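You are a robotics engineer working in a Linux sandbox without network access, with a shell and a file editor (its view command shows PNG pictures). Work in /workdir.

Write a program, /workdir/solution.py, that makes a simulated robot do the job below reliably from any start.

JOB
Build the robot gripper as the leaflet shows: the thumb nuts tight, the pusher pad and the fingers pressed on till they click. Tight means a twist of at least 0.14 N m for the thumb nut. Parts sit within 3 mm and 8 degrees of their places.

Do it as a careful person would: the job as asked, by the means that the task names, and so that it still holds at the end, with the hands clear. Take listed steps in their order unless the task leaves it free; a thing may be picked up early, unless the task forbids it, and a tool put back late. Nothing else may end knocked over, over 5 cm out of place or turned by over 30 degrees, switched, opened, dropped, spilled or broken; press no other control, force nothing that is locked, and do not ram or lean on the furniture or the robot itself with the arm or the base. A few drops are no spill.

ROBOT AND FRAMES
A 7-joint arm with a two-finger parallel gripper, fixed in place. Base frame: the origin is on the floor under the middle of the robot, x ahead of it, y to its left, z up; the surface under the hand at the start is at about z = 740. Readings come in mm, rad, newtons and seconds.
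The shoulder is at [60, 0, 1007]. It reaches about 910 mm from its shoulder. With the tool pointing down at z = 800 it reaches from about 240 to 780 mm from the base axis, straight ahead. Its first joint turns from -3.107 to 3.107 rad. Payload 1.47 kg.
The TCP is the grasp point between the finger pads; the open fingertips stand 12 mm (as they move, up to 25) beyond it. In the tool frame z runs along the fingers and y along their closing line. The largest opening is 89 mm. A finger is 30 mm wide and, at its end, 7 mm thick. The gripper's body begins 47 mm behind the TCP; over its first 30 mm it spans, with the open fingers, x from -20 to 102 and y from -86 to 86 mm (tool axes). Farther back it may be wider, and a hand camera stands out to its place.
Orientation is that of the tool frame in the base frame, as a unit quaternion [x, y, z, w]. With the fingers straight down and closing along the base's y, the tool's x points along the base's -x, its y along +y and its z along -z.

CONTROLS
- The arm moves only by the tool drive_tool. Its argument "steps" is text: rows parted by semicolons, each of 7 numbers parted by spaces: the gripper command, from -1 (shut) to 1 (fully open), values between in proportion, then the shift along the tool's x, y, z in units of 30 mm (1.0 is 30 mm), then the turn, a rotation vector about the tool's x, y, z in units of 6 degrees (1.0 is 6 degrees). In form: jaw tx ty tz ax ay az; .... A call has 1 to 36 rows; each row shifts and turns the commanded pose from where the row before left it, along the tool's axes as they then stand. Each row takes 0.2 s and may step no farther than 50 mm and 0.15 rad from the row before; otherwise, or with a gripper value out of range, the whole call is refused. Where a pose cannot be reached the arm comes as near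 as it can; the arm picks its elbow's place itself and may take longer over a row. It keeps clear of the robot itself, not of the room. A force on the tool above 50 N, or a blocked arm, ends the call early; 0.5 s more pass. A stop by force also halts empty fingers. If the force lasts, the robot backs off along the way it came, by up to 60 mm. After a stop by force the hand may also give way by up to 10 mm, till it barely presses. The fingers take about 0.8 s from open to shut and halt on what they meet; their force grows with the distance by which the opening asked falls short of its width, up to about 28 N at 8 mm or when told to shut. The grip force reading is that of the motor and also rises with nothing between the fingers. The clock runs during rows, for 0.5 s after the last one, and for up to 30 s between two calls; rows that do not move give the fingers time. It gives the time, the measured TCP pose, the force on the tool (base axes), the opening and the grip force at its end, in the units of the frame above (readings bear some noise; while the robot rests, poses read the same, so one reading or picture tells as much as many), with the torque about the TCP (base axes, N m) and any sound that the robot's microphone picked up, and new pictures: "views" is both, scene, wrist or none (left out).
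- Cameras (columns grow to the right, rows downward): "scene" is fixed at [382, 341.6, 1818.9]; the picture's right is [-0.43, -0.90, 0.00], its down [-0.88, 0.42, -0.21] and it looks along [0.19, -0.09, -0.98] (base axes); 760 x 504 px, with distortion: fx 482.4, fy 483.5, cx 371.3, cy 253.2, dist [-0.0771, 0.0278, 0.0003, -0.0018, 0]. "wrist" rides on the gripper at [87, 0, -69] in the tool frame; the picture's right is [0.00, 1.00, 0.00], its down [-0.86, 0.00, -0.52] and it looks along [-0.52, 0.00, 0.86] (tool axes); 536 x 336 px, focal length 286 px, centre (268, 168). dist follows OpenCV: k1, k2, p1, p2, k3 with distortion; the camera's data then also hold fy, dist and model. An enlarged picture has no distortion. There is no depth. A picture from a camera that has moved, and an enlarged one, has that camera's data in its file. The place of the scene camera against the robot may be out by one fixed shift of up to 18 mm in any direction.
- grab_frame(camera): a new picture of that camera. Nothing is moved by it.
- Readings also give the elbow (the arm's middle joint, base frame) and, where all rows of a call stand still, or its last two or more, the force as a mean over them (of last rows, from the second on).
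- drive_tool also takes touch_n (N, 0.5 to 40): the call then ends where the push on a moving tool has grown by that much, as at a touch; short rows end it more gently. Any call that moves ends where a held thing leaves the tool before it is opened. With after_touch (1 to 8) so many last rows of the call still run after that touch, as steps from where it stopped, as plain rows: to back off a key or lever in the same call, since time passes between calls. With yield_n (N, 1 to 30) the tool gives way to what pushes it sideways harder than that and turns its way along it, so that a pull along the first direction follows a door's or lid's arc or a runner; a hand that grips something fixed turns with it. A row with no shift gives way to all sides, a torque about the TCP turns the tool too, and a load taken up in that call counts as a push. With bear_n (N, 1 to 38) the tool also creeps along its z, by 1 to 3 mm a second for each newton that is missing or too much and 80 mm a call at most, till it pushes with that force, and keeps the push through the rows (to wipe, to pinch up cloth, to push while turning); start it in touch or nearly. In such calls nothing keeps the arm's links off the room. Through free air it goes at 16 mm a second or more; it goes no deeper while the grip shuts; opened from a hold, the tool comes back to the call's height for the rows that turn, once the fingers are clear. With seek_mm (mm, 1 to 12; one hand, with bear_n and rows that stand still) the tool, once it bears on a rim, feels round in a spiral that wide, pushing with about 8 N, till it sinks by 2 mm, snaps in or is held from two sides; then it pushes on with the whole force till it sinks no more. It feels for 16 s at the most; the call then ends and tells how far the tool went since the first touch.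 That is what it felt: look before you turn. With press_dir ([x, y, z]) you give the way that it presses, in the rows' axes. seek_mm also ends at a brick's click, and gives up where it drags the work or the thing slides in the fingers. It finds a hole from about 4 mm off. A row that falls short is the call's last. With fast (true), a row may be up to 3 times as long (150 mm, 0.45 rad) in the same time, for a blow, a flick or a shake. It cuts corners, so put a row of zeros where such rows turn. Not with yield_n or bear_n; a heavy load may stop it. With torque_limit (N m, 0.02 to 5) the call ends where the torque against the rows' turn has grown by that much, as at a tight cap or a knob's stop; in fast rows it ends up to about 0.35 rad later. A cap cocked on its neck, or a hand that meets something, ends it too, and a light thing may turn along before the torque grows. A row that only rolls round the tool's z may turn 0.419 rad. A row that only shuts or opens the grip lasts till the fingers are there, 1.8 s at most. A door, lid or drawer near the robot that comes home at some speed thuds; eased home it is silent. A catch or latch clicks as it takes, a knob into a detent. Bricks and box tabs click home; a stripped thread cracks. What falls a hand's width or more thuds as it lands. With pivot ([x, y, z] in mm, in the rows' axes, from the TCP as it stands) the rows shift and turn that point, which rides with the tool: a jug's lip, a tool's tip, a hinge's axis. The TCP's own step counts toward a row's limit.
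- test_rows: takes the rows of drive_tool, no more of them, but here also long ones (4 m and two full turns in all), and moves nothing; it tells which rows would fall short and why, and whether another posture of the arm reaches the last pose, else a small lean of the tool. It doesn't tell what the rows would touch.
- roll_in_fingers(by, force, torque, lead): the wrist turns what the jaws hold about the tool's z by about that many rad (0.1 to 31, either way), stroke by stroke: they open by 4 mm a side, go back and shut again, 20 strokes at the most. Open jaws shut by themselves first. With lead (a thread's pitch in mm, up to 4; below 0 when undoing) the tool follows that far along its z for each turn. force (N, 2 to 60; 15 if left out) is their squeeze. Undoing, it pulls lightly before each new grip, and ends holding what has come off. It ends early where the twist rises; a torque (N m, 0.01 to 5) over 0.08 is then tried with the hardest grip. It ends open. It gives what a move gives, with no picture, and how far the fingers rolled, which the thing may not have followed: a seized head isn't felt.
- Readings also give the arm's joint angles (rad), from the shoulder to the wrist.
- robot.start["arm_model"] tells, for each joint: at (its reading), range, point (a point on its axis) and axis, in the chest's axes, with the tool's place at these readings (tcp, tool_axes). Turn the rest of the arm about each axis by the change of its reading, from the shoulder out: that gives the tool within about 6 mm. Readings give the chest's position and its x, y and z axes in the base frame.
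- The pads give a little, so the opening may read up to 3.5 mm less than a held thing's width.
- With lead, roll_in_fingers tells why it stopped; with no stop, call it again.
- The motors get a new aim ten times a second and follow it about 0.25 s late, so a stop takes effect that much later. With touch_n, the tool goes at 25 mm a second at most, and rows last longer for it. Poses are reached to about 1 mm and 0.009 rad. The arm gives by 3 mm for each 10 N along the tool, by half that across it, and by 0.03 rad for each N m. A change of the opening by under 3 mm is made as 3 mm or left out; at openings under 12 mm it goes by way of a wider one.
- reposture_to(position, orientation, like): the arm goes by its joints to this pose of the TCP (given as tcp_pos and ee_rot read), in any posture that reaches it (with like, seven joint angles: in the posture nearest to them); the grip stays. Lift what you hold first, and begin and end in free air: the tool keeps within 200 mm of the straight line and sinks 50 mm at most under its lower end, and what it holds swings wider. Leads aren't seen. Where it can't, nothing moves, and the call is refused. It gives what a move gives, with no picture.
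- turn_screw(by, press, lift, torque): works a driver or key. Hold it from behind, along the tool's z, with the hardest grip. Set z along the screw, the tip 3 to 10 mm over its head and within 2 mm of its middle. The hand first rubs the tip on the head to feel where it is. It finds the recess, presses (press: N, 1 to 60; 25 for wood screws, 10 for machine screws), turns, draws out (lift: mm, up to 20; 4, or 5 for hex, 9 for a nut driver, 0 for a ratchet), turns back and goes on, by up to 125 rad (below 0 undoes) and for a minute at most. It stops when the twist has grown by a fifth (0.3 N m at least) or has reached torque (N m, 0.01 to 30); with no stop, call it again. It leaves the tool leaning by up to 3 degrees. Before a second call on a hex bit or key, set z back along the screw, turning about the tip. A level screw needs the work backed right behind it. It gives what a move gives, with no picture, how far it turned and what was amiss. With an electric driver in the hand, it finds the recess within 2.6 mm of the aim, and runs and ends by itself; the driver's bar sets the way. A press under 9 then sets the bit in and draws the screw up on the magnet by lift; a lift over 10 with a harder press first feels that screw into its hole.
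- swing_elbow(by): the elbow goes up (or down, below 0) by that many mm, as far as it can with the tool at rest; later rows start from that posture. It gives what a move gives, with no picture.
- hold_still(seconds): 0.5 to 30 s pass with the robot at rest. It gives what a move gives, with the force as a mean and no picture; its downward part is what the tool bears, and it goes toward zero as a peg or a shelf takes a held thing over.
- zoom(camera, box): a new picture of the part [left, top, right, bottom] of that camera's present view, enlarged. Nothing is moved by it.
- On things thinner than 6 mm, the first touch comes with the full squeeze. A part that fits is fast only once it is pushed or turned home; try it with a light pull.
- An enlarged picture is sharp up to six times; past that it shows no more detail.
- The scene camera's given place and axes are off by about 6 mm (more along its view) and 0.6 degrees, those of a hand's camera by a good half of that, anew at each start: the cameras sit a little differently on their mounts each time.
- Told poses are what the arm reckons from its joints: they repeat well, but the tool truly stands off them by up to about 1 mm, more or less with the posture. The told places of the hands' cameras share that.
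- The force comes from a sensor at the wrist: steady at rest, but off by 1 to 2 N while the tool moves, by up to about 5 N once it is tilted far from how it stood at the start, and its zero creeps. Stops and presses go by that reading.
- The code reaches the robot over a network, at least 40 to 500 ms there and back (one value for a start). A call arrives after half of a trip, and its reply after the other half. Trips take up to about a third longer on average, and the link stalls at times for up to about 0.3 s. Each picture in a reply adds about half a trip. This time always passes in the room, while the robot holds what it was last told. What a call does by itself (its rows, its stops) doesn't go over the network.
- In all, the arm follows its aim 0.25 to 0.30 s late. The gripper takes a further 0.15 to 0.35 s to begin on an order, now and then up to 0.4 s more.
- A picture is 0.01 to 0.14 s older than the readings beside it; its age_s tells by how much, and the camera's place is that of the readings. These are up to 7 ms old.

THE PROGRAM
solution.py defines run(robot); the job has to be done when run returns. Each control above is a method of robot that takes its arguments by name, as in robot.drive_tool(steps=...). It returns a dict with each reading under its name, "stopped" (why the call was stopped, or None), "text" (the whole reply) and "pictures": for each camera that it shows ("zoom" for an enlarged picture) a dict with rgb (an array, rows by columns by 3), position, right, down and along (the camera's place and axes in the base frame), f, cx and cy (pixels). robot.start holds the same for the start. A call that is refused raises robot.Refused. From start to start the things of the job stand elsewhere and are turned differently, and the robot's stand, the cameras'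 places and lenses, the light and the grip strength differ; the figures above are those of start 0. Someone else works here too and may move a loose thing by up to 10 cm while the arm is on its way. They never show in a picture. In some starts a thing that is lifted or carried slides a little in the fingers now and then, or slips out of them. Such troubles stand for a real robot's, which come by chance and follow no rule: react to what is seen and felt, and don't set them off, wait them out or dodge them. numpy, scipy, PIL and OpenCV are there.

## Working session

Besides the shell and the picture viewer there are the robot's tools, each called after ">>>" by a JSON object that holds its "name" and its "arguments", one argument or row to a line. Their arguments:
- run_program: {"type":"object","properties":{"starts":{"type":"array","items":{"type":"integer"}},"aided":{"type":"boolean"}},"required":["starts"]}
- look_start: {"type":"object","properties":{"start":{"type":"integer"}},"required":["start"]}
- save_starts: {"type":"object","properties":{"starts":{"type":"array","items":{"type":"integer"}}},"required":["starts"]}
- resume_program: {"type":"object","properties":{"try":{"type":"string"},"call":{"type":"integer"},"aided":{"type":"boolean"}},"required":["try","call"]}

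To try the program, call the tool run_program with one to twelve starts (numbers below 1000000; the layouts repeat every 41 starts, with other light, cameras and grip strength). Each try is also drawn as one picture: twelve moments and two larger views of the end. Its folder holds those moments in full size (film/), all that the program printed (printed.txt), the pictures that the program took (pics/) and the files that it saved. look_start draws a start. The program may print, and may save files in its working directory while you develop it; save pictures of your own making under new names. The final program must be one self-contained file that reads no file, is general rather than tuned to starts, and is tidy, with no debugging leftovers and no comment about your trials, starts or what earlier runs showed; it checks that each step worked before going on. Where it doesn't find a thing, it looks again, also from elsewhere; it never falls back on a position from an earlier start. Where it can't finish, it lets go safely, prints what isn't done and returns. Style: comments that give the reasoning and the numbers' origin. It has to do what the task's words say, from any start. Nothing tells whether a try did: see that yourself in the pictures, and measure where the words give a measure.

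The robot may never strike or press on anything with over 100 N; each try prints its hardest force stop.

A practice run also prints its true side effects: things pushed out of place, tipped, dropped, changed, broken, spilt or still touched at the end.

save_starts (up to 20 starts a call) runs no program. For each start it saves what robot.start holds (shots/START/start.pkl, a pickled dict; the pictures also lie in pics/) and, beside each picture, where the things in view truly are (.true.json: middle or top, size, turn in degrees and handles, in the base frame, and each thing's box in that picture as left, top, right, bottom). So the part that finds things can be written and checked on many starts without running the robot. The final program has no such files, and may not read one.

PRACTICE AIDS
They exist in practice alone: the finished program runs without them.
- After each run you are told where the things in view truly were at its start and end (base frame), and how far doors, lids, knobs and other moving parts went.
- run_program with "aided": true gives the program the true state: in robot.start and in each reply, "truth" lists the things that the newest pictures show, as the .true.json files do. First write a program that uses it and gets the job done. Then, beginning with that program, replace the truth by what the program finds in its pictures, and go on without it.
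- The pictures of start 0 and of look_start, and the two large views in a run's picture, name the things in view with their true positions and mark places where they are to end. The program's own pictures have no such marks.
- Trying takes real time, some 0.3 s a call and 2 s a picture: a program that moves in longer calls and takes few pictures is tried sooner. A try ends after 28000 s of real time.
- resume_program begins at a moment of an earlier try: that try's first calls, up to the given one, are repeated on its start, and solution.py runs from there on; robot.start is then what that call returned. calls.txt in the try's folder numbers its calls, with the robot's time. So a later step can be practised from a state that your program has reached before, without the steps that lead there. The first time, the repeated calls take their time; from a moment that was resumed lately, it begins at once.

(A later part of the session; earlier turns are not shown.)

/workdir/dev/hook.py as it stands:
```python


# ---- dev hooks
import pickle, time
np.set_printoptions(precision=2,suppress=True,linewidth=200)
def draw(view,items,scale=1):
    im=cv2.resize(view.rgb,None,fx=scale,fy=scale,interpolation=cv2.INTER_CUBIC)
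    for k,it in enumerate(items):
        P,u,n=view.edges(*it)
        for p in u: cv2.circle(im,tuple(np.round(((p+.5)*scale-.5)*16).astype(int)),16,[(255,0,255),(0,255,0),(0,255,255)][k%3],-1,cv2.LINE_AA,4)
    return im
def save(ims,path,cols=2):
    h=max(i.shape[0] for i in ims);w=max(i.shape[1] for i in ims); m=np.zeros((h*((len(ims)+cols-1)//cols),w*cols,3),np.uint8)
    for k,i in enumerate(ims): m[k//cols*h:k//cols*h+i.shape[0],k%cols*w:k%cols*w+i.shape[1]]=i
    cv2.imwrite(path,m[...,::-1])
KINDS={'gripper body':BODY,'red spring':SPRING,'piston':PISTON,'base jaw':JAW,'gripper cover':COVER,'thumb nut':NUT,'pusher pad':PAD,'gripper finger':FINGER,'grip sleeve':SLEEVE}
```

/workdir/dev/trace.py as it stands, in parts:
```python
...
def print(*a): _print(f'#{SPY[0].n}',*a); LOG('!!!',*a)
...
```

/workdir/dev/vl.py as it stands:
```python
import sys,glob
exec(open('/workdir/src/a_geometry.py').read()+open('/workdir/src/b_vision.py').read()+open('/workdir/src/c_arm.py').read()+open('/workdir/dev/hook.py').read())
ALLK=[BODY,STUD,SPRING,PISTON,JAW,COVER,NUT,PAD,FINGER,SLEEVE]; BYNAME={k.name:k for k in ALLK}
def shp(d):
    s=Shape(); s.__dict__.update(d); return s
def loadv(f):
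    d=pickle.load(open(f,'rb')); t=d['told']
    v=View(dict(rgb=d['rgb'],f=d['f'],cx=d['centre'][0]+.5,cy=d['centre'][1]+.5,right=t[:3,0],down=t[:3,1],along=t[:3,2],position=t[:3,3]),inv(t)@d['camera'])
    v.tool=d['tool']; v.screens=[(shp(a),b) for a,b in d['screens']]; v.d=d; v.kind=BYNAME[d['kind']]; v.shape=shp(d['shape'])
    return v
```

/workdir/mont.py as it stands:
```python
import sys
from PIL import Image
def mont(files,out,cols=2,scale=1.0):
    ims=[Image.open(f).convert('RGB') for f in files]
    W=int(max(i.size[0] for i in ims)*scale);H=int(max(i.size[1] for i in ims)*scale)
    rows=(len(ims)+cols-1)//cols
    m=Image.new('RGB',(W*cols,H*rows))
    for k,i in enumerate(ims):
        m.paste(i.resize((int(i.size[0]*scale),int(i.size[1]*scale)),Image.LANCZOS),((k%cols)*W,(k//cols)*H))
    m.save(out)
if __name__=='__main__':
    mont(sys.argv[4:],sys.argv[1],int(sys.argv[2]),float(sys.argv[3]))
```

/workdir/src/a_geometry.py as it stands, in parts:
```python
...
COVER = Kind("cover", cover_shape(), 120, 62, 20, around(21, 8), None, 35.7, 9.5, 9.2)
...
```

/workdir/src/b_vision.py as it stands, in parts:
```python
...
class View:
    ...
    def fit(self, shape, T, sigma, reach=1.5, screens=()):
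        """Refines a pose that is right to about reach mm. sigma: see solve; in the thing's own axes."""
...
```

```bash
cd /workdir && for s in 1 5 6 8 10; do echo "--- s$s"; awk '{L[NR]=$0} /!!! Setback: (the fingers didn|.*slipped)/{for(i=NR-4;i<=NR;i++) if (L[i]!~/plan/) print substr(L[i],1,135); w=1; name=$4} w&&/v[0-9]* (jaw|thumb|sleeve)/{print "     ->", substr($0,1,110); c++} w&&/plan/{w=0} /=== step/{w=0}' runs/017_start$s/trace.txt; done
```

```text
--- s1
  #66 drive 10 {'touch_n': 5} t=146 p=[445.5 428.4 804.3] F=[0.  0.3 0.3] w=23.1  
  #67 drive 1  t=148 p=[445.6 428.4 804.4] F=[0.2 0.5 0.3] w=0.0  
  #68 drive 1  t=149 p=[445.6 428.4 804.4] F=[0.1 0.5 0.4] w=22.8  
  #69 drive 5  t=151 p=[444.9 428.7 874.9] F=[0.  0.2 0.5] w=22.8  
!!! Setback: the fingers didn't get the jaw.
     ->   v016 jaw sup=0.16 at=[545.31  55.73 789.5 ] yaw=-131.4 d=[-1.86  1.04 -0.03  0.    0.    0.19] px/mm=4.5
     ->   v017 jaw sup=0.77 at=[488.73 468.45 761.87] yaw=-76.3 d=[-0.58 -0.44  0.    0.    0.    0.  ] px/mm=3.7
     ->   v018 jaw sup=0.69 at=[491.09 458.74 761.87] yaw=103.6 d=[ 0.59  0.44  0.    0.    0.   -0.04] px/mm=3.6
--- s5
  #100 drive 11 {'touch_n': 5} t=200 p=[511.3 303.  804.5] F=[-0.1  0.1  0.2] w=22.3  
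  #101 drive 1  t=201 p=[511.3 303.1 804.6] F=[0.  0.  0.3] w=14.0  
  #102 drive 4  t=202 p=[511.3 303.3 833.6] F=[-0.2  0.4  0.2] w=0.0 stopped in row 4: the held thing left the tool 
!!! Setback: the jaw slipped out of the fingers.
     ->   v029 jaw sup=0.14 at=[ 588.06 -103.23  788.49] yaw=-61.7 d=[ 0.9   1.4  -0.37  0.    0.    0.19] px/mm=4.5
     ->   v030 jaw sup=0.66 at=[511.9  307.58 760.86] yaw=-65.5 d=[ 0.79 -1.25  0.    0.    0.    0.22] px/mm=3.7
     ->   v031 jaw sup=0.56 at=[516.05 298.5  760.86] yaw=114.6 d=[-0.78  1.21  0.    0.    0.    0.29] px/mm=3.8
  #132 drive 10 {'touch_n': 5} t=268 p=[514.6 303.1 804. ] F=[-0.3  0.   0.5] w=22.8  
  #133 drive 1  t=270 p=[514.5 303.  804.1] F=[-0.4  0.   0.3] w=14.0  
  #134 drive 4  t=271 p=[513.3 303.3 833.5] F=[-0.3  0.   0.1] w=0.0 stopped in row 4: the held thing left the tool 
!!! Setback: the jaw slipped out of the fingers.
     ->   v033 jaw sup=0.13 at=[ 588.01 -103.48  788.75] yaw=-61.9 d=[ 0.96  1.43 -0.07  0.    0.   -0.1 ] px/mm=4.5
     ->   v034 jaw sup=0.70 at=[511.67 307.92 760.86] yaw=-64.8 d=[ 1.   -1.51  0.    0.    0.    0.08] px/mm=3.7
     ->   v035 jaw sup=0.55 at=[515.89 298.91 760.86] yaw=115.2 d=[-0.95  1.5   0.    0.    0.    0.1 ] px/mm=3.8
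--- s6
  v017 jaw sup=0.58 at=[551.57 409.37 758.93] yaw=76.0 d=[ 0.64  0.41  0.    0.    0.   -0.36] px/mm=3.7
  #69 drive 10 {'touch_n': 5} t=148 p=[553.1 414.3 814.2] F=[-1.   0.1  1.7] w=23.1 stopped in row 8: TOUCH 
  #70 drive 4  t=149 p=[552.9 414.1 871.8] F=[ 0.   0.2 -0.3] w=23.1  
!!! Setback: the fingers didn't get the jaw.
     ->   v019 jaw sup=0.20 at=[635.39 -24.05 787.29] yaw=-93.2 d=[-2.54  3.04  0.68  0.    0.    2.32] px/mm=4.5
     ->   v020 jaw sup=0.77 at=[513.88 253.57 758.93] yaw=-103.9 d=[ 0.94 -0.39  0.    0.    0.    0.67] px/mm=3.7
     ->   v021 jaw sup=0.68 at=[511.46 243.87 758.93] yaw=75.9 d=[-0.93  0.28  0.    0.    0.    0.52] px/mm=3.7
--- s8
  #530 drive 10 {'touch_n': 5} t=888 p=[550.3 377.6 805.3] F=[-0.5  0.2  0.7] w=22.4  
  #531 drive 1  t=889 p=[550.4 377.6 805.5] F=[-0.5  0.1  1.1] w=14.1  
  #532 drive 4  t=891 p=[550.8 377.2 835.2] F=[-0.4  0.6 -1.1] w=14.1  
  #533 drive 21  t=894 p=[555.5 232.3 908.6] F=[ 0.  -0.1  0.6] w=0.0 stopped in row 11: the held thing left the tool ['heard: thud']
!!! Setback: the jaw slipped out of the fingers.
     ->   v070 jaw sup=0.16 at=[570.22  87.91 790.3 ] yaw=167.3 d=[-2.92  2.04 -0.35  0.    0.   -0.59] px/mm=4.5
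     ->   v071 jaw sup=0.76 at=[559.21 269.28 762.23] yaw=-126.2 d=[ 1.66 -1.47  0.    0.    0.   -0.33] px/mm=3.8
     ->   v072 jaw sup=0.65 at=[553.31 261.23 762.23] yaw=53.9 d=[-1.63  1.53  0.    0.    0.   -0.29] px/mm=3.7
  #612 drive 10 {'touch_n': 5} t=1043 p=[ 661.9 -199.4  791.3] F=[-0.6  0.5  0.6] w=28.3  
  #613 drive 1  t=1044 p=[ 661.9 -199.4  791.4] F=[-0.7  0.5  0.5] w=19.9  
  #614 drive 4  t=1046 p=[ 662.8 -198.4  821.5] F=[-0.5  0.2  0.6] w=19.9  
  #615 drive 15  t=1048 p=[ 638.8 -134.   894. ] F=[-0.8  0.   0.6] w=0.0 stopped in row 6: the held thing left the tool ['heard: thud'
!!! Setback: the thumb nut slipped out of the fingers.
     ->   v088 thumb nut sup=0.09 at=[575.08  49.97 818.32] yaw=48.2 d=[ 2.58 -1.77  0.34  0.    0.    0.  ] px/mm=9.5
     ->   v089 thumb nut sup=0.90 at=[ 662.49 -191.48  762.23] yaw=-0.0 d=[-1.28  1.86  0.    0.    0.    0.  ] px/mm=
--- s10
  #82 drive 10 {'touch_n': 5} t=167 p=[505.6 411.  803.7] F=[ 0.3 -0.4  0. ] w=22.3  
  #83 drive 1  t=168 p=[505.7 410.8 802.8] F=[ 0.2 -0.7 -0.1] w=13.9  
  #84 drive 5  t=170 p=[506.2 411.8 834. ] F=[ 0.1 -0.6 -1.8] w=13.9  
  #85 drive 25  t=171 p=[507.3 393.8 905.7] F=[ 0.  -0.2 -0.1] w=0.0 stopped in row 4: the held thing left the tool 
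!!! Setback: the jaw slipped out of the fingers.
     ->   v021 jaw sup=0.18 at=[531.8   43.97 789.  ] yaw=129.7 d=[-3.49 -2.38  0.63  0.    0.    0.06] px/mm=4.5
     ->   v022 jaw sup=0.82 at=[507.12 414.51 760.61] yaw=-94.4 d=[ 0.8   1.24  0.    0.    0.   -0.06] px/mm=3.7
     ->   v023 jaw sup=0.72 at=[506.33 404.55 760.61] yaw=85.5 d=[-0.8  -1.2   0.    0.    0.   -0.14] px/mm=3.6
  #543 drive 10 {'touch_n': 5} t=1034 p=[ 560.5 -316.8  796.1] F=[ 0.  -0.4  0. ] w=27.3  
  #544 drive 1  t=1035 p=[ 560.5 -316.8  796.1] F=[-0.1 -0.5 -0.2] w=18.0  
  #545 drive 5  t=1037 p=[ 560.2 -317.1  826.4] F=[-0.1  0.   0.1] w=18.0  
  #546 drive 16  t=1040 p=[ 574.6 -108.1  916.9] F=[ 0.1 -0.1 -0.3] w=0.0 stopped in row 10: the held thing left the tool ['heard: thud
!!! Setback: the sleeve slipped out of the fingers.
     ->   v126 sleeve sup=0.18 at=[581.66  23.59 832.56] yaw=10.2 d=[-2.73  0.77 -2.16  0.    0.   -0.  ] px/mm=9.0
     ->   v127 sleeve sup=0.85 at=[ 567.96 -171.45  760.61] yaw=-0.0 d=[-1.63 -0.28  0.    0.    0.    0.  ] px/mm=4.4
  #594 drive 11 {'touch_n': 5} t=1113 p=[ 515.8 -389.3  795.7] F=[-0.3 -0.1 -0.3] w=26.7  
  #595 drive 1  t=1114 p=[ 515.8 -389.4  795.9] F=[-0.4 -0.4  0.1] w=17.7  
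  #596 drive 5  t=1116 p=[ 515.2 -388.7  826.1] F=[-0.3  0.  -0.4] w=17.7  
  #597 drive 19  t=1118 p=[ 518.  -276.8  915.8] F=[-0.8 -0.3 -0.6] w=0.0 stopped in row 7: the held thing left the tool ['heard: thud'
!!! Setback: the sleeve slipped out of the fingers.
     ->   v135 sleeve sup=0.07 at=[530.35  39.31 834.79] yaw=129.4 d=[-3.75  1.55  0.43  0.    0.   -0.  ] px/mm=9.0
     ->   v136 sleeve sup=0.94 at=[ 516.14 -331.33  760.61] yaw=-0.0 d=[ 0.4  -1.52  0.    0.    0.    0.  ] px/mm=4.4
```

```bash
cd /workdir && grep -E "v0(16|17|2[0-9]|3[0-3]) jaw" runs/017_start6/trace.txt | cut -c1-110; for s in 1 3 5 6 7 8 9 10; do echo "s$s held: $(awk '/v[0-9]* /{k=substr($2,1,3); sup=$0; sub(/.*sup=/,"",sup); sub(/ .*/,"",sup)} /held moved/{gsub(/[][]/," "); if ($3*$3+$4*$4+$5*$5>1.5 || $6*$6+$7*$7+$8*$8>4 || sup<0.55) printf "%s%s(%.1f %.1f %.1f|%.1f %.1f %.1f) ",k,sup,$3,$4,$5,$6,$7,$8}' runs/017_start$s/trace.txt)"; echo "   inserts: $(awk '/=== step/{printf " %s:", substr($4,1,3)} /touch_n.: 6}/{printf "%s", /TOUCH/?"t":"o"} /touch_n.: 18/{printf "+"}' runs/017_start$s/trace.txt)"; done
```

```text
  v016 jaw sup=0.71 at=[554.01 419.04 758.93] yaw=-104.3 d=[-0.6  -0.31  0.    0.    0.   -0.65] px/mm=3.8
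  v017 jaw sup=0.58 at=[551.57 409.37 758.93] yaw=76.0 d=[ 0.64  0.41  0.    0.    0.   -0.36] px/mm=3.7
  v020 jaw sup=0.77 at=[513.88 253.57 758.93] yaw=-103.9 d=[ 0.94 -0.39  0.    0.    0.    0.67] px/mm=3.7
  v021 jaw sup=0.68 at=[511.46 243.87 758.93] yaw=75.9 d=[-0.93  0.28  0.    0.    0.    0.52] px/mm=3.7
  v022 jaw sup=0.76 at=[632.   -26.89 861.18] yaw=-96.5 d=[ 0.68 -0.55  0.   -0.11 -1.23 -0.86] px/mm=3.9
  v024 jaw sup=0.75 at=[632.57 -25.58 786.9 ] yaw=-95.1 d=[-1.03 -0.22  0.27  0.    0.    0.31] px/mm=4.5
  v025 jaw sup=0.54 at=[534.57 336.11 758.93] yaw=-104.2 d=[-0.79  0.8   0.    0.    0.   -0.6 ] px/mm=3.7
  v026 jaw sup=0.43 at=[532.13 326.52 758.93] yaw=76.2 d=[ 0.89 -0.69  0.    0.    0.   -0.24] px/mm=3.8
  v027 jaw sup=0.78 at=[668.47  23.97 861.14] yaw=23.3 d=[ 1.01  0.42  0.   -0.24 -0.53 -0.92] px/mm=3.9
  v029 jaw sup=0.70 at=[668.09  24.41 786.56] yaw=24.8 d=[-0.18 -0.15 -0.01  0.    0.    0.22] px/mm=4.5
  v030 jaw sup=0.72 at=[558.7  388.6  758.93] yaw=-103.3 d=[-0.63  0.18  0.    0.    0.   -0.35] px/mm=3.7
  v031 jaw sup=0.63 at=[556.41 378.93 758.93] yaw=76.7 d=[ 0.7  -0.11  0.    0.    0.   -0.38] px/mm=3.7
  v032 jaw sup=0.61 at=[605.99  31.05 862.5 ] yaw=144.2 d=[ 0.44 -0.62  0.   -0.06 -1.28 -0.2 ] px/mm=3.9
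s1 held: spr0.52(0.5 0.5 -0.0|0.4 -0.1 -0.0) fin0.59(0.6 0.7 -0.0|-0.4 -0.6 -2.1) 
   inserts:  spr:o pis:t jaw:t jaw:tto jaw:ttttttt cov:o thu:t thu:t thu:t pus:tto fin:t fin:t fin:tttttt sle:t sle:ttt sle:t
s3 held: thu0.60(-3.6 0.2 2.0|-0.4 -1.5 0.0) fin0.52(0.9 -0.5 0.0|0.3 -0.6 2.2) fin0.67(-0.2 0.7 0.0|-0.5 -0.3 -2.6) 
   inserts:  spr:o pis:t jaw:o jaw:t jaw:t cov:o thu:t thu:t thu:t pus:t fin:ttt fin:tttt fin:tttttttttt sle:t sle:t sle:t
s5 held: cov0.27(-0.1 -0.2 2.2|-0.2 -0.0 2.2) cov0.41(-0.2 0.4 -0.0|-0.8 -0.9 2.9) fin0.36(0.2 -0.1 0.0|-0.2 0.1 -1.2) fin0.71(1.2 -0.1 0.1|-0.2 0.9 -0.8) sle0.54(-0.1 -0.1 0.0|0.1 -0.3 0.0) 
   inserts:  spr:o pis:t jaw:t jaw:o jaw:t cov:ttttttttttto thu:t thu:t thu:t pus:t fin:t fin:t fin:t sle:t sle:t sle:t
s6 held: cov0.46(-1.0 -0.4 0.8|-0.2 -0.5 -0.2) thu0.63(-1.9 -0.3 2.0|-0.7 -1.1 0.0) 
   inserts:  spr:o pis:t jaw:tt jaw:t jaw:t cov:o thu:t thu:o thu:t pus:o fin:t fin:o fin:t sle:t sle:o sle:t
s7 held: spr0.54(0.3 0.3 -0.0|0.4 -0.5 -0.0) cov0.48(-0.0 0.1 -0.0|-0.2 -0.5 0.0) fin0.46(-0.7 0.1 -0.0|-0.1 -0.5 0.1) 
   inserts:  spr:o pis:o jaw:t jaw:t jaw:o cov:o thu:t thu:t thu:t pus:t fin:t fin:t fin:t sle:t sle:t sle:t
s8 held: 
   inserts:  spr:o pis:o jaw:tttt jaw:t jaw:o cov:o thu:t thu:t thu:o pus:o fin:t fin:ttttt
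s9 held: 
   inserts:  spr:o pis:o jaw:t jaw:o jaw:tt cov:o thu:t thu:t thu:o pus:t fin:o fin:o
s10 held: spr0.49(0.6 0.2 0.0|0.5 -0.2 0.0) cov0.45(0.2 0.1 0.7|0.0 -0.1 0.1) fin0.34(-0.9 0.2 2.8|-0.2 -0.8 0.3) fin0.16(-1.0 0.2 3.0|-0.3 -1.6 0.8) fin0.49(0.1 -0.1 0.0|0.0 0.1 1.2) 
   inserts:  spr:o pis:t jaw:t jaw:t jaw:t cov:tto thu:t thu:t thu:t pus:t fin:t fin:o fin:o sle:t sle:t sle:t
```

```bash
cd /workdir && F=""; for s in 5 10 3 7 6; do for v in $(awk '/v[0-9]* /{v=$1; k=$2; sup=$0; sub(/.*sup=/,"",sup); sub(/ .*/,"",sup)} /held moved/{if (sup<0.53 && k!="spring") print v}' runs/017_start$s/trace.txt); do F="$F runs/017_start$s/$v.jpg"; done; done; echo $F | wc -w; python3 mont.py /tmp/m.png 3 0.9 $F
```

```text
11
```

View /tmp/m.png

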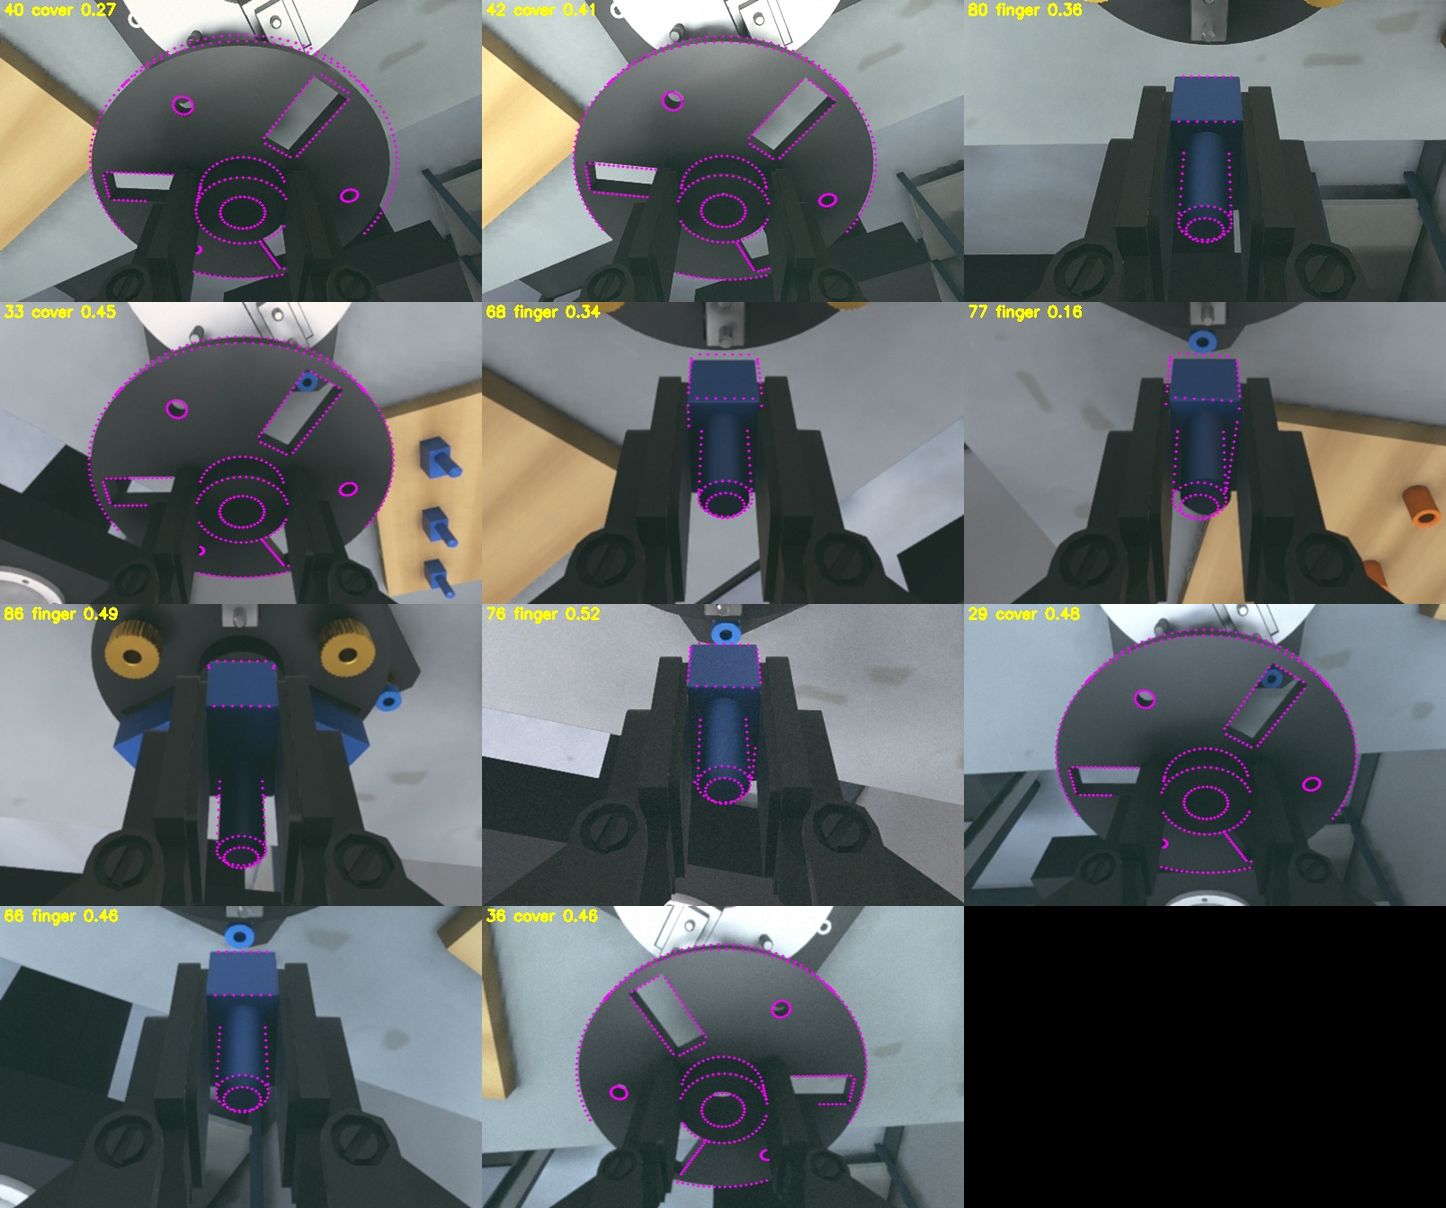

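```bash
cd /workdir && python3 -c "
import json,glob
j=json.load(open(glob.glob('/workdir/shots/3/pics/*scene*.true.json')[0]))
L=j if isinstance(j,list) else j.get('things',j)
for t in L[:2]: print(t)
"; awk '/=== step 6/,/=== step 9/' runs/017_start3/trace.txt | grep -E "thumb nut sup|held|touch_n.: 6" | cut -c1-130 | head -16; awk '/=== step 10/,/=== step 13/' runs/017_start3/trace.txt | grep -E "sup|held|touch_n.: 6" | cut -c1-120 | head -42
```

```text
{'name': 'gripper body', 'centre': [487.0, 59.0, 780.0], 'size': [192.0, 132.0, 81.0], 'yaw': -135.0, 'tilt': 0, 'foot_top_z': [740.0, 821.0], 'box': [386, 279, 474, 348]}
{'name': 'red spring', 'centre': [647.0, 324.0, 777.0], 'size': [21.0, 21.0, 34.0], 'yaw': -72.0, 'tilt': 0, 'foot_top_z': [760.0, 794.0], 'box': [285, 159, 299, 176]}
  v032 thumb nut sup=0.84 at=[ 595.87 -352.7   760.49] yaw=-0.0 d=[ 0.21 -0.14  0.    0.    0.    0.  ] px/mm=4.5
  v033 thumb nut sup=0.60 at=[455.96  91.82 861.82] yaw=-44.5 d=[-1.22 -0.05  0.    0.17  0.18  0.  ] px/mm=7.9
  held moved [-3.56  0.16  2.02] [-0.4  -1.47  0.01]
  #139 drive 6 {'touch_n': 6} t=302 p=[456.9  89.6 848.9] F=[-0.3  0.1  0.1] w=18.5 stopped in row 6: TOUCH 
  v036 thumb nut sup=0.83 at=[454.63  91.43 816.61] yaw=-44.4 d=[-0.86 -0.17  0.08  0.    0.   -0.  ] px/mm=9.5
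  v037 thumb nut sup=0.80 at=[ 621.35 -184.78  760.49] yaw=-0.0 d=[ 0.2  -0.06  0.    0.    0.    0.  ] px/mm=4.5
  v038 thumb nut sup=0.83 at=[477.11  14.9  862.13] yaw=75.4 d=[-0.22 -0.1  -0.    0.04 -0.34  0.  ] px/mm=7.9
  held moved [-0.22  0.1   0.  ] [0.04 0.34 0.  ]
  #156 drive 6 {'touch_n': 6} t=331 p=[475.9  16.2 847.1] F=[-0.2 -0.4 -0.2] w=18.5 stopped in row 6: TOUCH 
  v041 thumb nut sup=0.86 at=[475.91  14.93 817.27] yaw=75.5 d=[-0.33  0.09  0.88  0.    0.    0.  ] px/mm=9.5
  v042 thumb nut sup=0.76 at=[ 608.62 -268.99  760.49] yaw=-0.0 d=[0.42 0.04 0.   0.   0.   0.  ] px/mm=4.5
  v043 thumb nut sup=0.85 at=[532.04  70.1  862.77] yaw=-164.7 d=[ 0.04  0.24 -0.   -0.19  0.39 -0.  ] px/mm=7.9
  held moved [-0.04  0.24 -0.  ] [ 0.18  0.39 -0.  ]
  #173 drive 6 {'touch_n': 6} t=362 p=[530.9  71.  847.1] F=[ 0.  -0.7  0. ] w=18.5 stopped in row 6: TOUCH 
  v046 thumb nut sup=0.92 at=[530.64  70.53 817.68] yaw=-164.3 d=[0.1  0.04 1.37 0.   0.   0.  ] px/mm=9.5
  v056 finger sup=0.89 at=[ 450.46 -245.06  760.49] yaw=-98.5 d=[ 0.04 -0.13  0.    0.    0.   -0.96] px/mm=4.3
  v057 finger sup=0.53 at=[ 450.51 -245.01  760.49] yaw=81.4 d=[ 0.03  0.1   0.    0.    0.   -1.08] px/mm=4.3
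  v058 finger sup=0.70 at=[516.78  30.02 870.04] yaw=-43.3 d=[ 0.2  -0.16  0.    0.06 -0.15  1.38] px/mm=4.3
  held moved [ 0.2   0.16 -0.  ] [ 0.06  0.15 -1.38]
  v059 body sup=0.47 at=[488.16  58.92 740.39] yaw=-44.7 d=[ 0.06  0.27 -0.09  0.    0.    0.03] px/mm=2.5
  v060 jaw sup=0.80 at=[513.29  33.68 788.39] yaw=-44.8 d=[-0.29 -0.29 -0.    0.    0.   -0.16] px/mm=4.5
  #218 drive 8 {'touch_n': 6} t=447 p=[517.2  30.4 852.7] F=[-0.2 -0.9  0. ] w=16.1 stopped in row 5: TOUCH 
  #221 drive 8 {'touch_n': 6} t=452 p=[517.4  30.  853. ] F=[-0.1 -0.6  0. ] w=16.1 stopped in row 6: TOUCH 
  #224 drive 8 {'touch_n': 6} t=457 p=[515.9  31.3 848.2] F=[ 0.3 -0.8  0.2] w=16.1 stopped in row 7: TOUCH 
  v061 finger sup=0.86 at=[516.06  30.97 819.54] yaw=-46.2 d=[-1.12  0.03  1.15  0.    0.   -1.39] px/mm=5.2
  v062 body sup=0.44 at=[487.77  58.72 740.9 ] yaw=-44.6 d=[-0.14 -0.41  0.42  0.    0.    0.07] px/mm=2.4
  v063 jaw sup=0.25 at=[514.35  35.09 788.89] yaw=-46.0 d=[-0.39  1.83 -0.01  0.    0.   -1.39] px/mm=4.6
  v064 finger sup=0.88 at=[516.68  30.27 819.67] yaw=-45.8 d=[-0.35  0.03  0.77  0.    0.   -1.21] px/mm=5.4
  v065 finger sup=0.86 at=[ 462.89 -160.75  760.49] yaw=-98.5 d=[-0.18  0.04  0.    0.    0.   -0.66] px/mm=4.3
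  v066 finger sup=0.54 at=[ 462.89 -160.69  760.49] yaw=81.5 d=[ 0.25 -0.03  0.    0.    0.   -0.64] px/mm=4.3
  v067 finger sup=0.76 at=[497.25  97.87 881.48] yaw=76.5 d=[ 0.26 -0.    0.   -0.08 -0.31  1.15] px/mm=4.3
  held moved [0.26 0.   0.  ] [-0.07  0.31 -1.15]
  v068 body sup=0.47 at=[488.27  59.07 740.27] yaw=-44.7 d=[ 0.11  0.6  -0.22  0.    0.   -0.1 ] px/mm=2.4
  v069 jaw sup=0.68 at=[497.01  93.44 788.28] yaw=75.4 d=[-0.44  0.26  0.01  0.    0.    0.09] px/mm=4.5
  #249 drive 8 {'touch_n': 6} t=500 p=[498.4  98.7 852.2] F=[-0.2 -0.3 -0.2] w=16.1 stopped in row 6: TOUCH 
  #252 drive 8 {'touch_n': 6} t=505 p=[498.4  99.4 851.8] F=[ 0.1 -0.7 -0.3] w=16.1 stopped in row 6: TOUCH 
  #255 drive 8 {'touch_n': 6} t=510 p=[497.9  97.9 852.4] F=[-0.1 -0.8 -0.2] w=16.1 stopped in row 6: TOUCH 
  #258 drive 8 {'touch_n': 6} t=516 p=[498.2  98.8 847.4] F=[-0.1 -0.6  0.5] w=16.1 stopped in row 8: TOUCH 
  v070 finger sup=0.76 at=[498.63  98.47 820.25] yaw=74.5 d=[ 0.27 -0.3   1.97  0.    0.   -0.95] px/mm=5.2
  v071 body sup=0.42 at=[488.08  58.6  740.5 ] yaw=-44.8 d=[ 0.2  -0.47  0.01  0.    0.   -0.06] px/mm=2.4
  v072 jaw sup=0.24 at=[498.49  92.5  788.5 ] yaw=75.8 d=[-0.47 -1.44 -0.    0.    0.    0.51] px/mm=4.6
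  v073 finger sup=0.87 at=[498.42  98.42 819.62] yaw=74.7 d=[ 0.24  0.14  1.13  0.    0.   -0.57] px/mm=5.4
  v074 finger sup=0.77 at=[ 437.73 -329.23  760.49] yaw=-98.2 d=[ 0.19 -0.28  0.    0.    0.   -0.78] px/mm=4.3
  v075 finger sup=0.51 at=[ 437.76 -329.09  760.49] yaw=81.8 d=[-0.05  0.27  0.    0.    0.   -0.76] px/mm=4.3
  v076 finger sup=0.52 at=[448.81  48.47 880.8 ] yaw=-166.7 d=[-0.88 -0.52  0.   -0.34 -0.58 -2.23] px/mm=4.3
  held moved [ 0.88 -0.52  0.  ] [ 0.34 -0.58  2.23]
  v077 body sup=0.46 at=[487.24  58.71 740.09] yaw=-44.5 d=[-0.68 -0.52 -0.4   0.    0.    0.26] px/mm=1.9
  v078 jaw sup=0.70 at=[452.5   49.24 788.12] yaw=-164.4 d=[ 0.11 -0.17  0.03  0.    0.    0.12] px/mm=4.5
  #283 drive 8 {'touch_n': 6} t=558 p=[447.   47.6 853.2] F=[-0.2 -0.2  0.2] w=16.1 stopped in row 5: TOUCH 
  #286 drive 8 {'touch_n': 6} t=562 p=[447.3  48.2 852.5] F=[ 0.2 -0.5 -0.1] w=16.1 stopped in row 5: TOUCH 
  #289 drive 8 {'touch_n': 6} t=567 p=[446.4  47.3 853.2] F=[0.7 0.8 0.3] w=16.1 stopped in row 5: TOUCH 
  #292 drive 8 {'touch_n': 6} t=572 p=[446.7  48.3 852.3] F=[-0.1 -0.5  0.2] w=16.1 stopped in row 6: TOUCH 
  #295 drive 8 {'touch_n': 6} t=577 p=[447.1  47.2 853.2] F=[-0.3 -0.5 -0.1] w=16.1 stopped in row 5: TOUCH 
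  #298 drive 8 {'touch_n': 6} t=582 p=[447.5  48.2 852.5] F=[-0.6 -0.5  0. ] w=16.1 stopped in row 5: TOUCH 
  #301 drive 8 {'touch_n': 6} t=586 p=[446.1  46.1 854.2] F=[-0.3 -0.5  0.2] w=16.1 stopped in row 4: TOUCH 
  #304 drive 8 {'touch_n': 6} t=591 p=[447.4  48.1 852.6] F=[-0.4  0.   0.3] w=16.1 stopped in row 5: TOUCH 
  #307 drive 8 {'touch_n': 6} t=596 p=[446.   48.2 852.5] F=[ 1.2 -0.2  0.5] w=16.1 stopped in row 6: TOUCH 
```

```bash
cd /workdir && awk '/=== step 6/,/=== step 9/' runs/017_start6/trace.txt | grep -E "thumb nut sup|stud|held|touch_n" | cut -c1-130; cat > dev/t6.py <<'EOF'
exec(open('/workdir/dev/vl.py').read())
import re
for s in (1,3,5,6,7,8,9,10):
    L=open(f'runs/017_start{s}/trace.txt').read().split('\n'); out=[]
    for a,b in zip(L,L[1:]):
        if 'held moved' in b:
            v=loadv(f'runs/017_start{s}/{a.split()[0]}.pkl'); T=v.d['T']
            o=v.fit(v.shape,v.d['pose'],(1.5,1.5,1.5,0.01,0.01,0.01 if v.kind is not COVER else 1))
            d=(inv(v.tool)@o.pose)[:3,3]-(inv(v.tool)@T)[:3,3]
            out.append(f'{v.kind.name[:3]}{o.support:.2f}({d[0]:.1f},{d[2]:.1f})')
    print(s,' '.join(out))
EOF
python3 dev/t6.py
```

```text
  v039 thumb nut sup=0.80 at=[ 658.42 -393.3   758.93] yaw=-0.0 d=[0.83 0.26 0.   0.   0.   0.  ] px/mm=4.5
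  #167 drive 10 {'touch_n': 5} t=348 p=[ 659.5 -394.1  787.8] F=[ 0.  -0.1  0.5] w=28.6  
  v040 thumb nut sup=0.80 at=[641.22  53.88 861.1 ] yaw=-95.9 d=[-0.33 -0.33  0.    0.52  0.74 -0.  ] px/mm=7.8
  held moved [ 0.33 -0.33  0.03] [-0.52  0.74 -0.04]
  v042 stud sup=0.87 at=[639.6   54.55 802.97] yaw=-95.3 d=[ 0.13  0.16  0.04  0.    0.   -0.  ] px/mm=9.0
  #176 drive 6 {'touch_n': 6} t=362 p=[640.4  55.8 845.8] F=[-0.2 -0.2  0.7] w=20.1 stopped in row 5: TOUCH 
  v043 thumb nut sup=0.91 at=[639.58  53.6  814.84] yaw=-95.3 d=[ 0.95  0.07 -0.13  0.    0.   -0.  ] px/mm=9.4
  v044 thumb nut sup=0.72 at=[ 628.95 -226.22  758.93] yaw=-0.0 d=[ 0.83 -0.56  0.    0.    0.    0.  ] px/mm=4.5
  #184 drive 10 {'touch_n': 5} t=377 p=[ 629.1 -226.4  787.7] F=[ 0.2 -0.3  0.6] w=28.9  
  v045 thumb nut sup=0.63 at=[595.5   -8.36 862.03] yaw=24.7 d=[ 0.55  0.52  0.   -0.35 -0.2   0.  ] px/mm=7.9
  held moved [-1.85 -0.31  2.03] [-0.69 -1.11  0.  ]
  v047 stud sup=0.78 at=[594.52  -9.36 803.04] yaw=24.6 d=[-0.12  0.16  0.02  0.    0.    0.  ] px/mm=9.2
  #193 drive 6 {'touch_n': 6} t=389 p=[596.3  -9.2 845.8] F=[-0.2 -0.3  2.5] w=18.7  
  v048 thumb nut sup=0.76 at=[594.7   -9.46 816.62] yaw=24.6 d=[ 0.13 -0.17  1.59  0.    0.    0.  ] px/mm=9.4
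  v049 thumb nut sup=0.89 at=[ 643.38 -310.04  758.93] yaw=-0.0 d=[ 0.14 -0.04  0.    0.    0.    0.  ] px/mm=4.3
  v050 thumb nut sup=0.75 at=[ 643.57 -309.77  758.93] yaw=-0.0 d=[0.19 0.26 0.   0.   0.   0.  ] px/mm=4.5
  #204 drive 11 {'touch_n': 5} t=408 p=[ 643.4 -310.2  787.6] F=[0.1 0.  0.7] w=29.2  
  v051 thumb nut sup=0.87 at=[673.41 -16.33 860.99] yaw=144.6 d=[-0.34 -0.39  0.    0.79  0.19 -0.  ] px/mm=7.9
  held moved [ 0.33 -0.4  -0.  ] [-0.79  0.2  -0.  ]
  v053 stud sup=0.89 at=[672.25 -16.08 802.63] yaw=144.6 d=[ 0.29 -0.23  0.03  0.    0.   -0.  ] px/mm=9.2
  #213 drive 6 {'touch_n': 6} t=420 p=[671.9 -16.7 845.9] F=[ 0.3 -0.3  0.1] w=19.7 stopped in row 5: TOUCH 
  v054 thumb nut sup=0.91 at=[671.48 -15.95 815.51] yaw=144.6 d=[ 0.7   0.34  0.88  0.    0.   -0.  ] px/mm=9.5
1 spr0.55(1.0,-0.9) pis0.66(0.4,-0.1) jaw0.81(0.6,0.2) jaw0.88(-0.6,0.3) jaw0.87(0.2,0.2) cov0.70(-0.0,-0.1) thu0.88(-1.3,0.7) thu0.84(-1.2,0.6) thu0.92(-1.1,0.4) pus0.83(-0.3,0.2) fin0.57(0.2,0.3) fin0.67(0.2,0.1) fin0.79(0.1,0.3) sle0.71(-0.4,0.4) sle0.73(-0.3,0.4) sle0.66(-0.4,0.4)
3 spr0.60(0.4,-0.0) pis0.69(0.6,-0.0) jaw0.83(-0.1,0.4) jaw0.89(0.5,0.3) jaw0.82(0.7,0.0) cov0.65(0.4,0.2) thu0.80(-2.6,1.0) thu0.87(-0.9,0.8) thu0.78(-0.6,0.7) pus0.83(-0.0,0.3) fin0.76(-0.0,0.2) fin0.76(-0.0,0.2) fin0.52(0.8,0.0) fin0.66(-0.3,0.1) sle0.74(-0.4,0.4) sle0.81(0.1,0.1) sle0.72(-0.6,0.5)
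5 spr0.61(0.1,-0.1) pis0.71(0.2,0.0) jaw0.88(-0.0,0.3) jaw0.80(-0.1,0.4) jaw0.82(0.0,0.1) cov0.60(0.1,2.0) cov0.66(-0.4,0.8) thu0.81(-1.8,0.5) thu0.87(-0.6,0.8) thu0.77(0.6,-0.4) pus0.84(-0.4,0.3) fin0.78(0.1,0.1) fin0.37(0.2,-0.0) fin0.70(1.2,0.1) sle0.84(0.3,0.1) sle0.52(-0.2,0.2) sle0.78(0.1,0.1)
6 spr0.60(0.3,0.4) pis0.69(0.8,0.1) jaw0.83(-1.3,0.9) jaw0.76(1.2,-0.2) jaw0.66(-0.7,0.3) cov0.52(-0.9,0.4) thu0.80(0.9,-0.5) thu0.79(-1.4,1.9) thu0.88(0.6,-0.3) pus0.76(-0.2,0.4) fin0.72(-0.5,0.2) fin0.62(0.2,0.3) fin0.62(0.0,0.3) sle0.67(-0.3,0.7) sle0.73(-0.0,0.5) sle0.64(-0.1,0.8)
7 spr0.56(0.2,0.0) pis0.67(-0.1,-0.1) jaw0.87(-0.4,0.4) jaw0.57(-0.5,0.3) jaw0.74(0.1,0.3) cov0.52(-0.1,0.2) thu0.86(0.2,0.2) thu0.79(0.4,0.3) thu0.81(-1.4,1.2) pus0.78(-0.1,-0.0) fin0.60(-0.6,0.5) fin0.46(-0.8,0.1) fin0.70(-0.1,0.4) sle0.64(-0.4,0.8) sle0.61(-0.6,0.8) sle0.71(-0.6,0.5)
8 spr0.59(-0.4,-0.1) pis0.66(0.2,-0.0) jaw0.74(-0.3,-0.0) jaw0.74(0.1,0.1) jaw0.73(-0.6,0.1) cov0.77(-0.1,-0.5) thu0.85(-0.5,0.7) thu0.86(-0.4,0.6) thu0.93(-0.0,-0.0) pus0.78(-0.0,-0.4) fin0.69(0.3,0.2) fin0.78(0.5,0.2) fin0.77(0.9,-0.2)
9 spr0.62(0.5,-0.2) pis0.68(-0.1,-0.0) jaw0.90(0.0,0.3) jaw0.74(0.5,0.0) jaw0.69(0.1,0.1) cov0.69(-0.1,0.1) thu0.86(-0.8,0.7) thu0.90(-0.2,0.0) thu0.80(-0.7,0.4) pus0.84(-0.4,0.2) fin0.77(-0.0,0.3) fin0.63(-0.3,0.1)
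10 spr0.49(0.6,0.0) pis0.75(0.4,0.0) jaw0.81(0.4,0.0) jaw0.68(-0.8,0.3) jaw0.72(-0.6,0.5) cov0.62(0.3,0.6) thu0.76(-0.4,0.6) thu0.81(0.1,0.1) thu0.93(-0.1,0.6) pus0.84(-0.3,0.6) fin0.56(-0.8,2.9) fin0.25(1.4,1.7) fin0.53(-0.1,0.2) sle0.72(-0.3,0.7) sle0.62(-0.2,0.5) sle0.63(-0.8,0.9)
```

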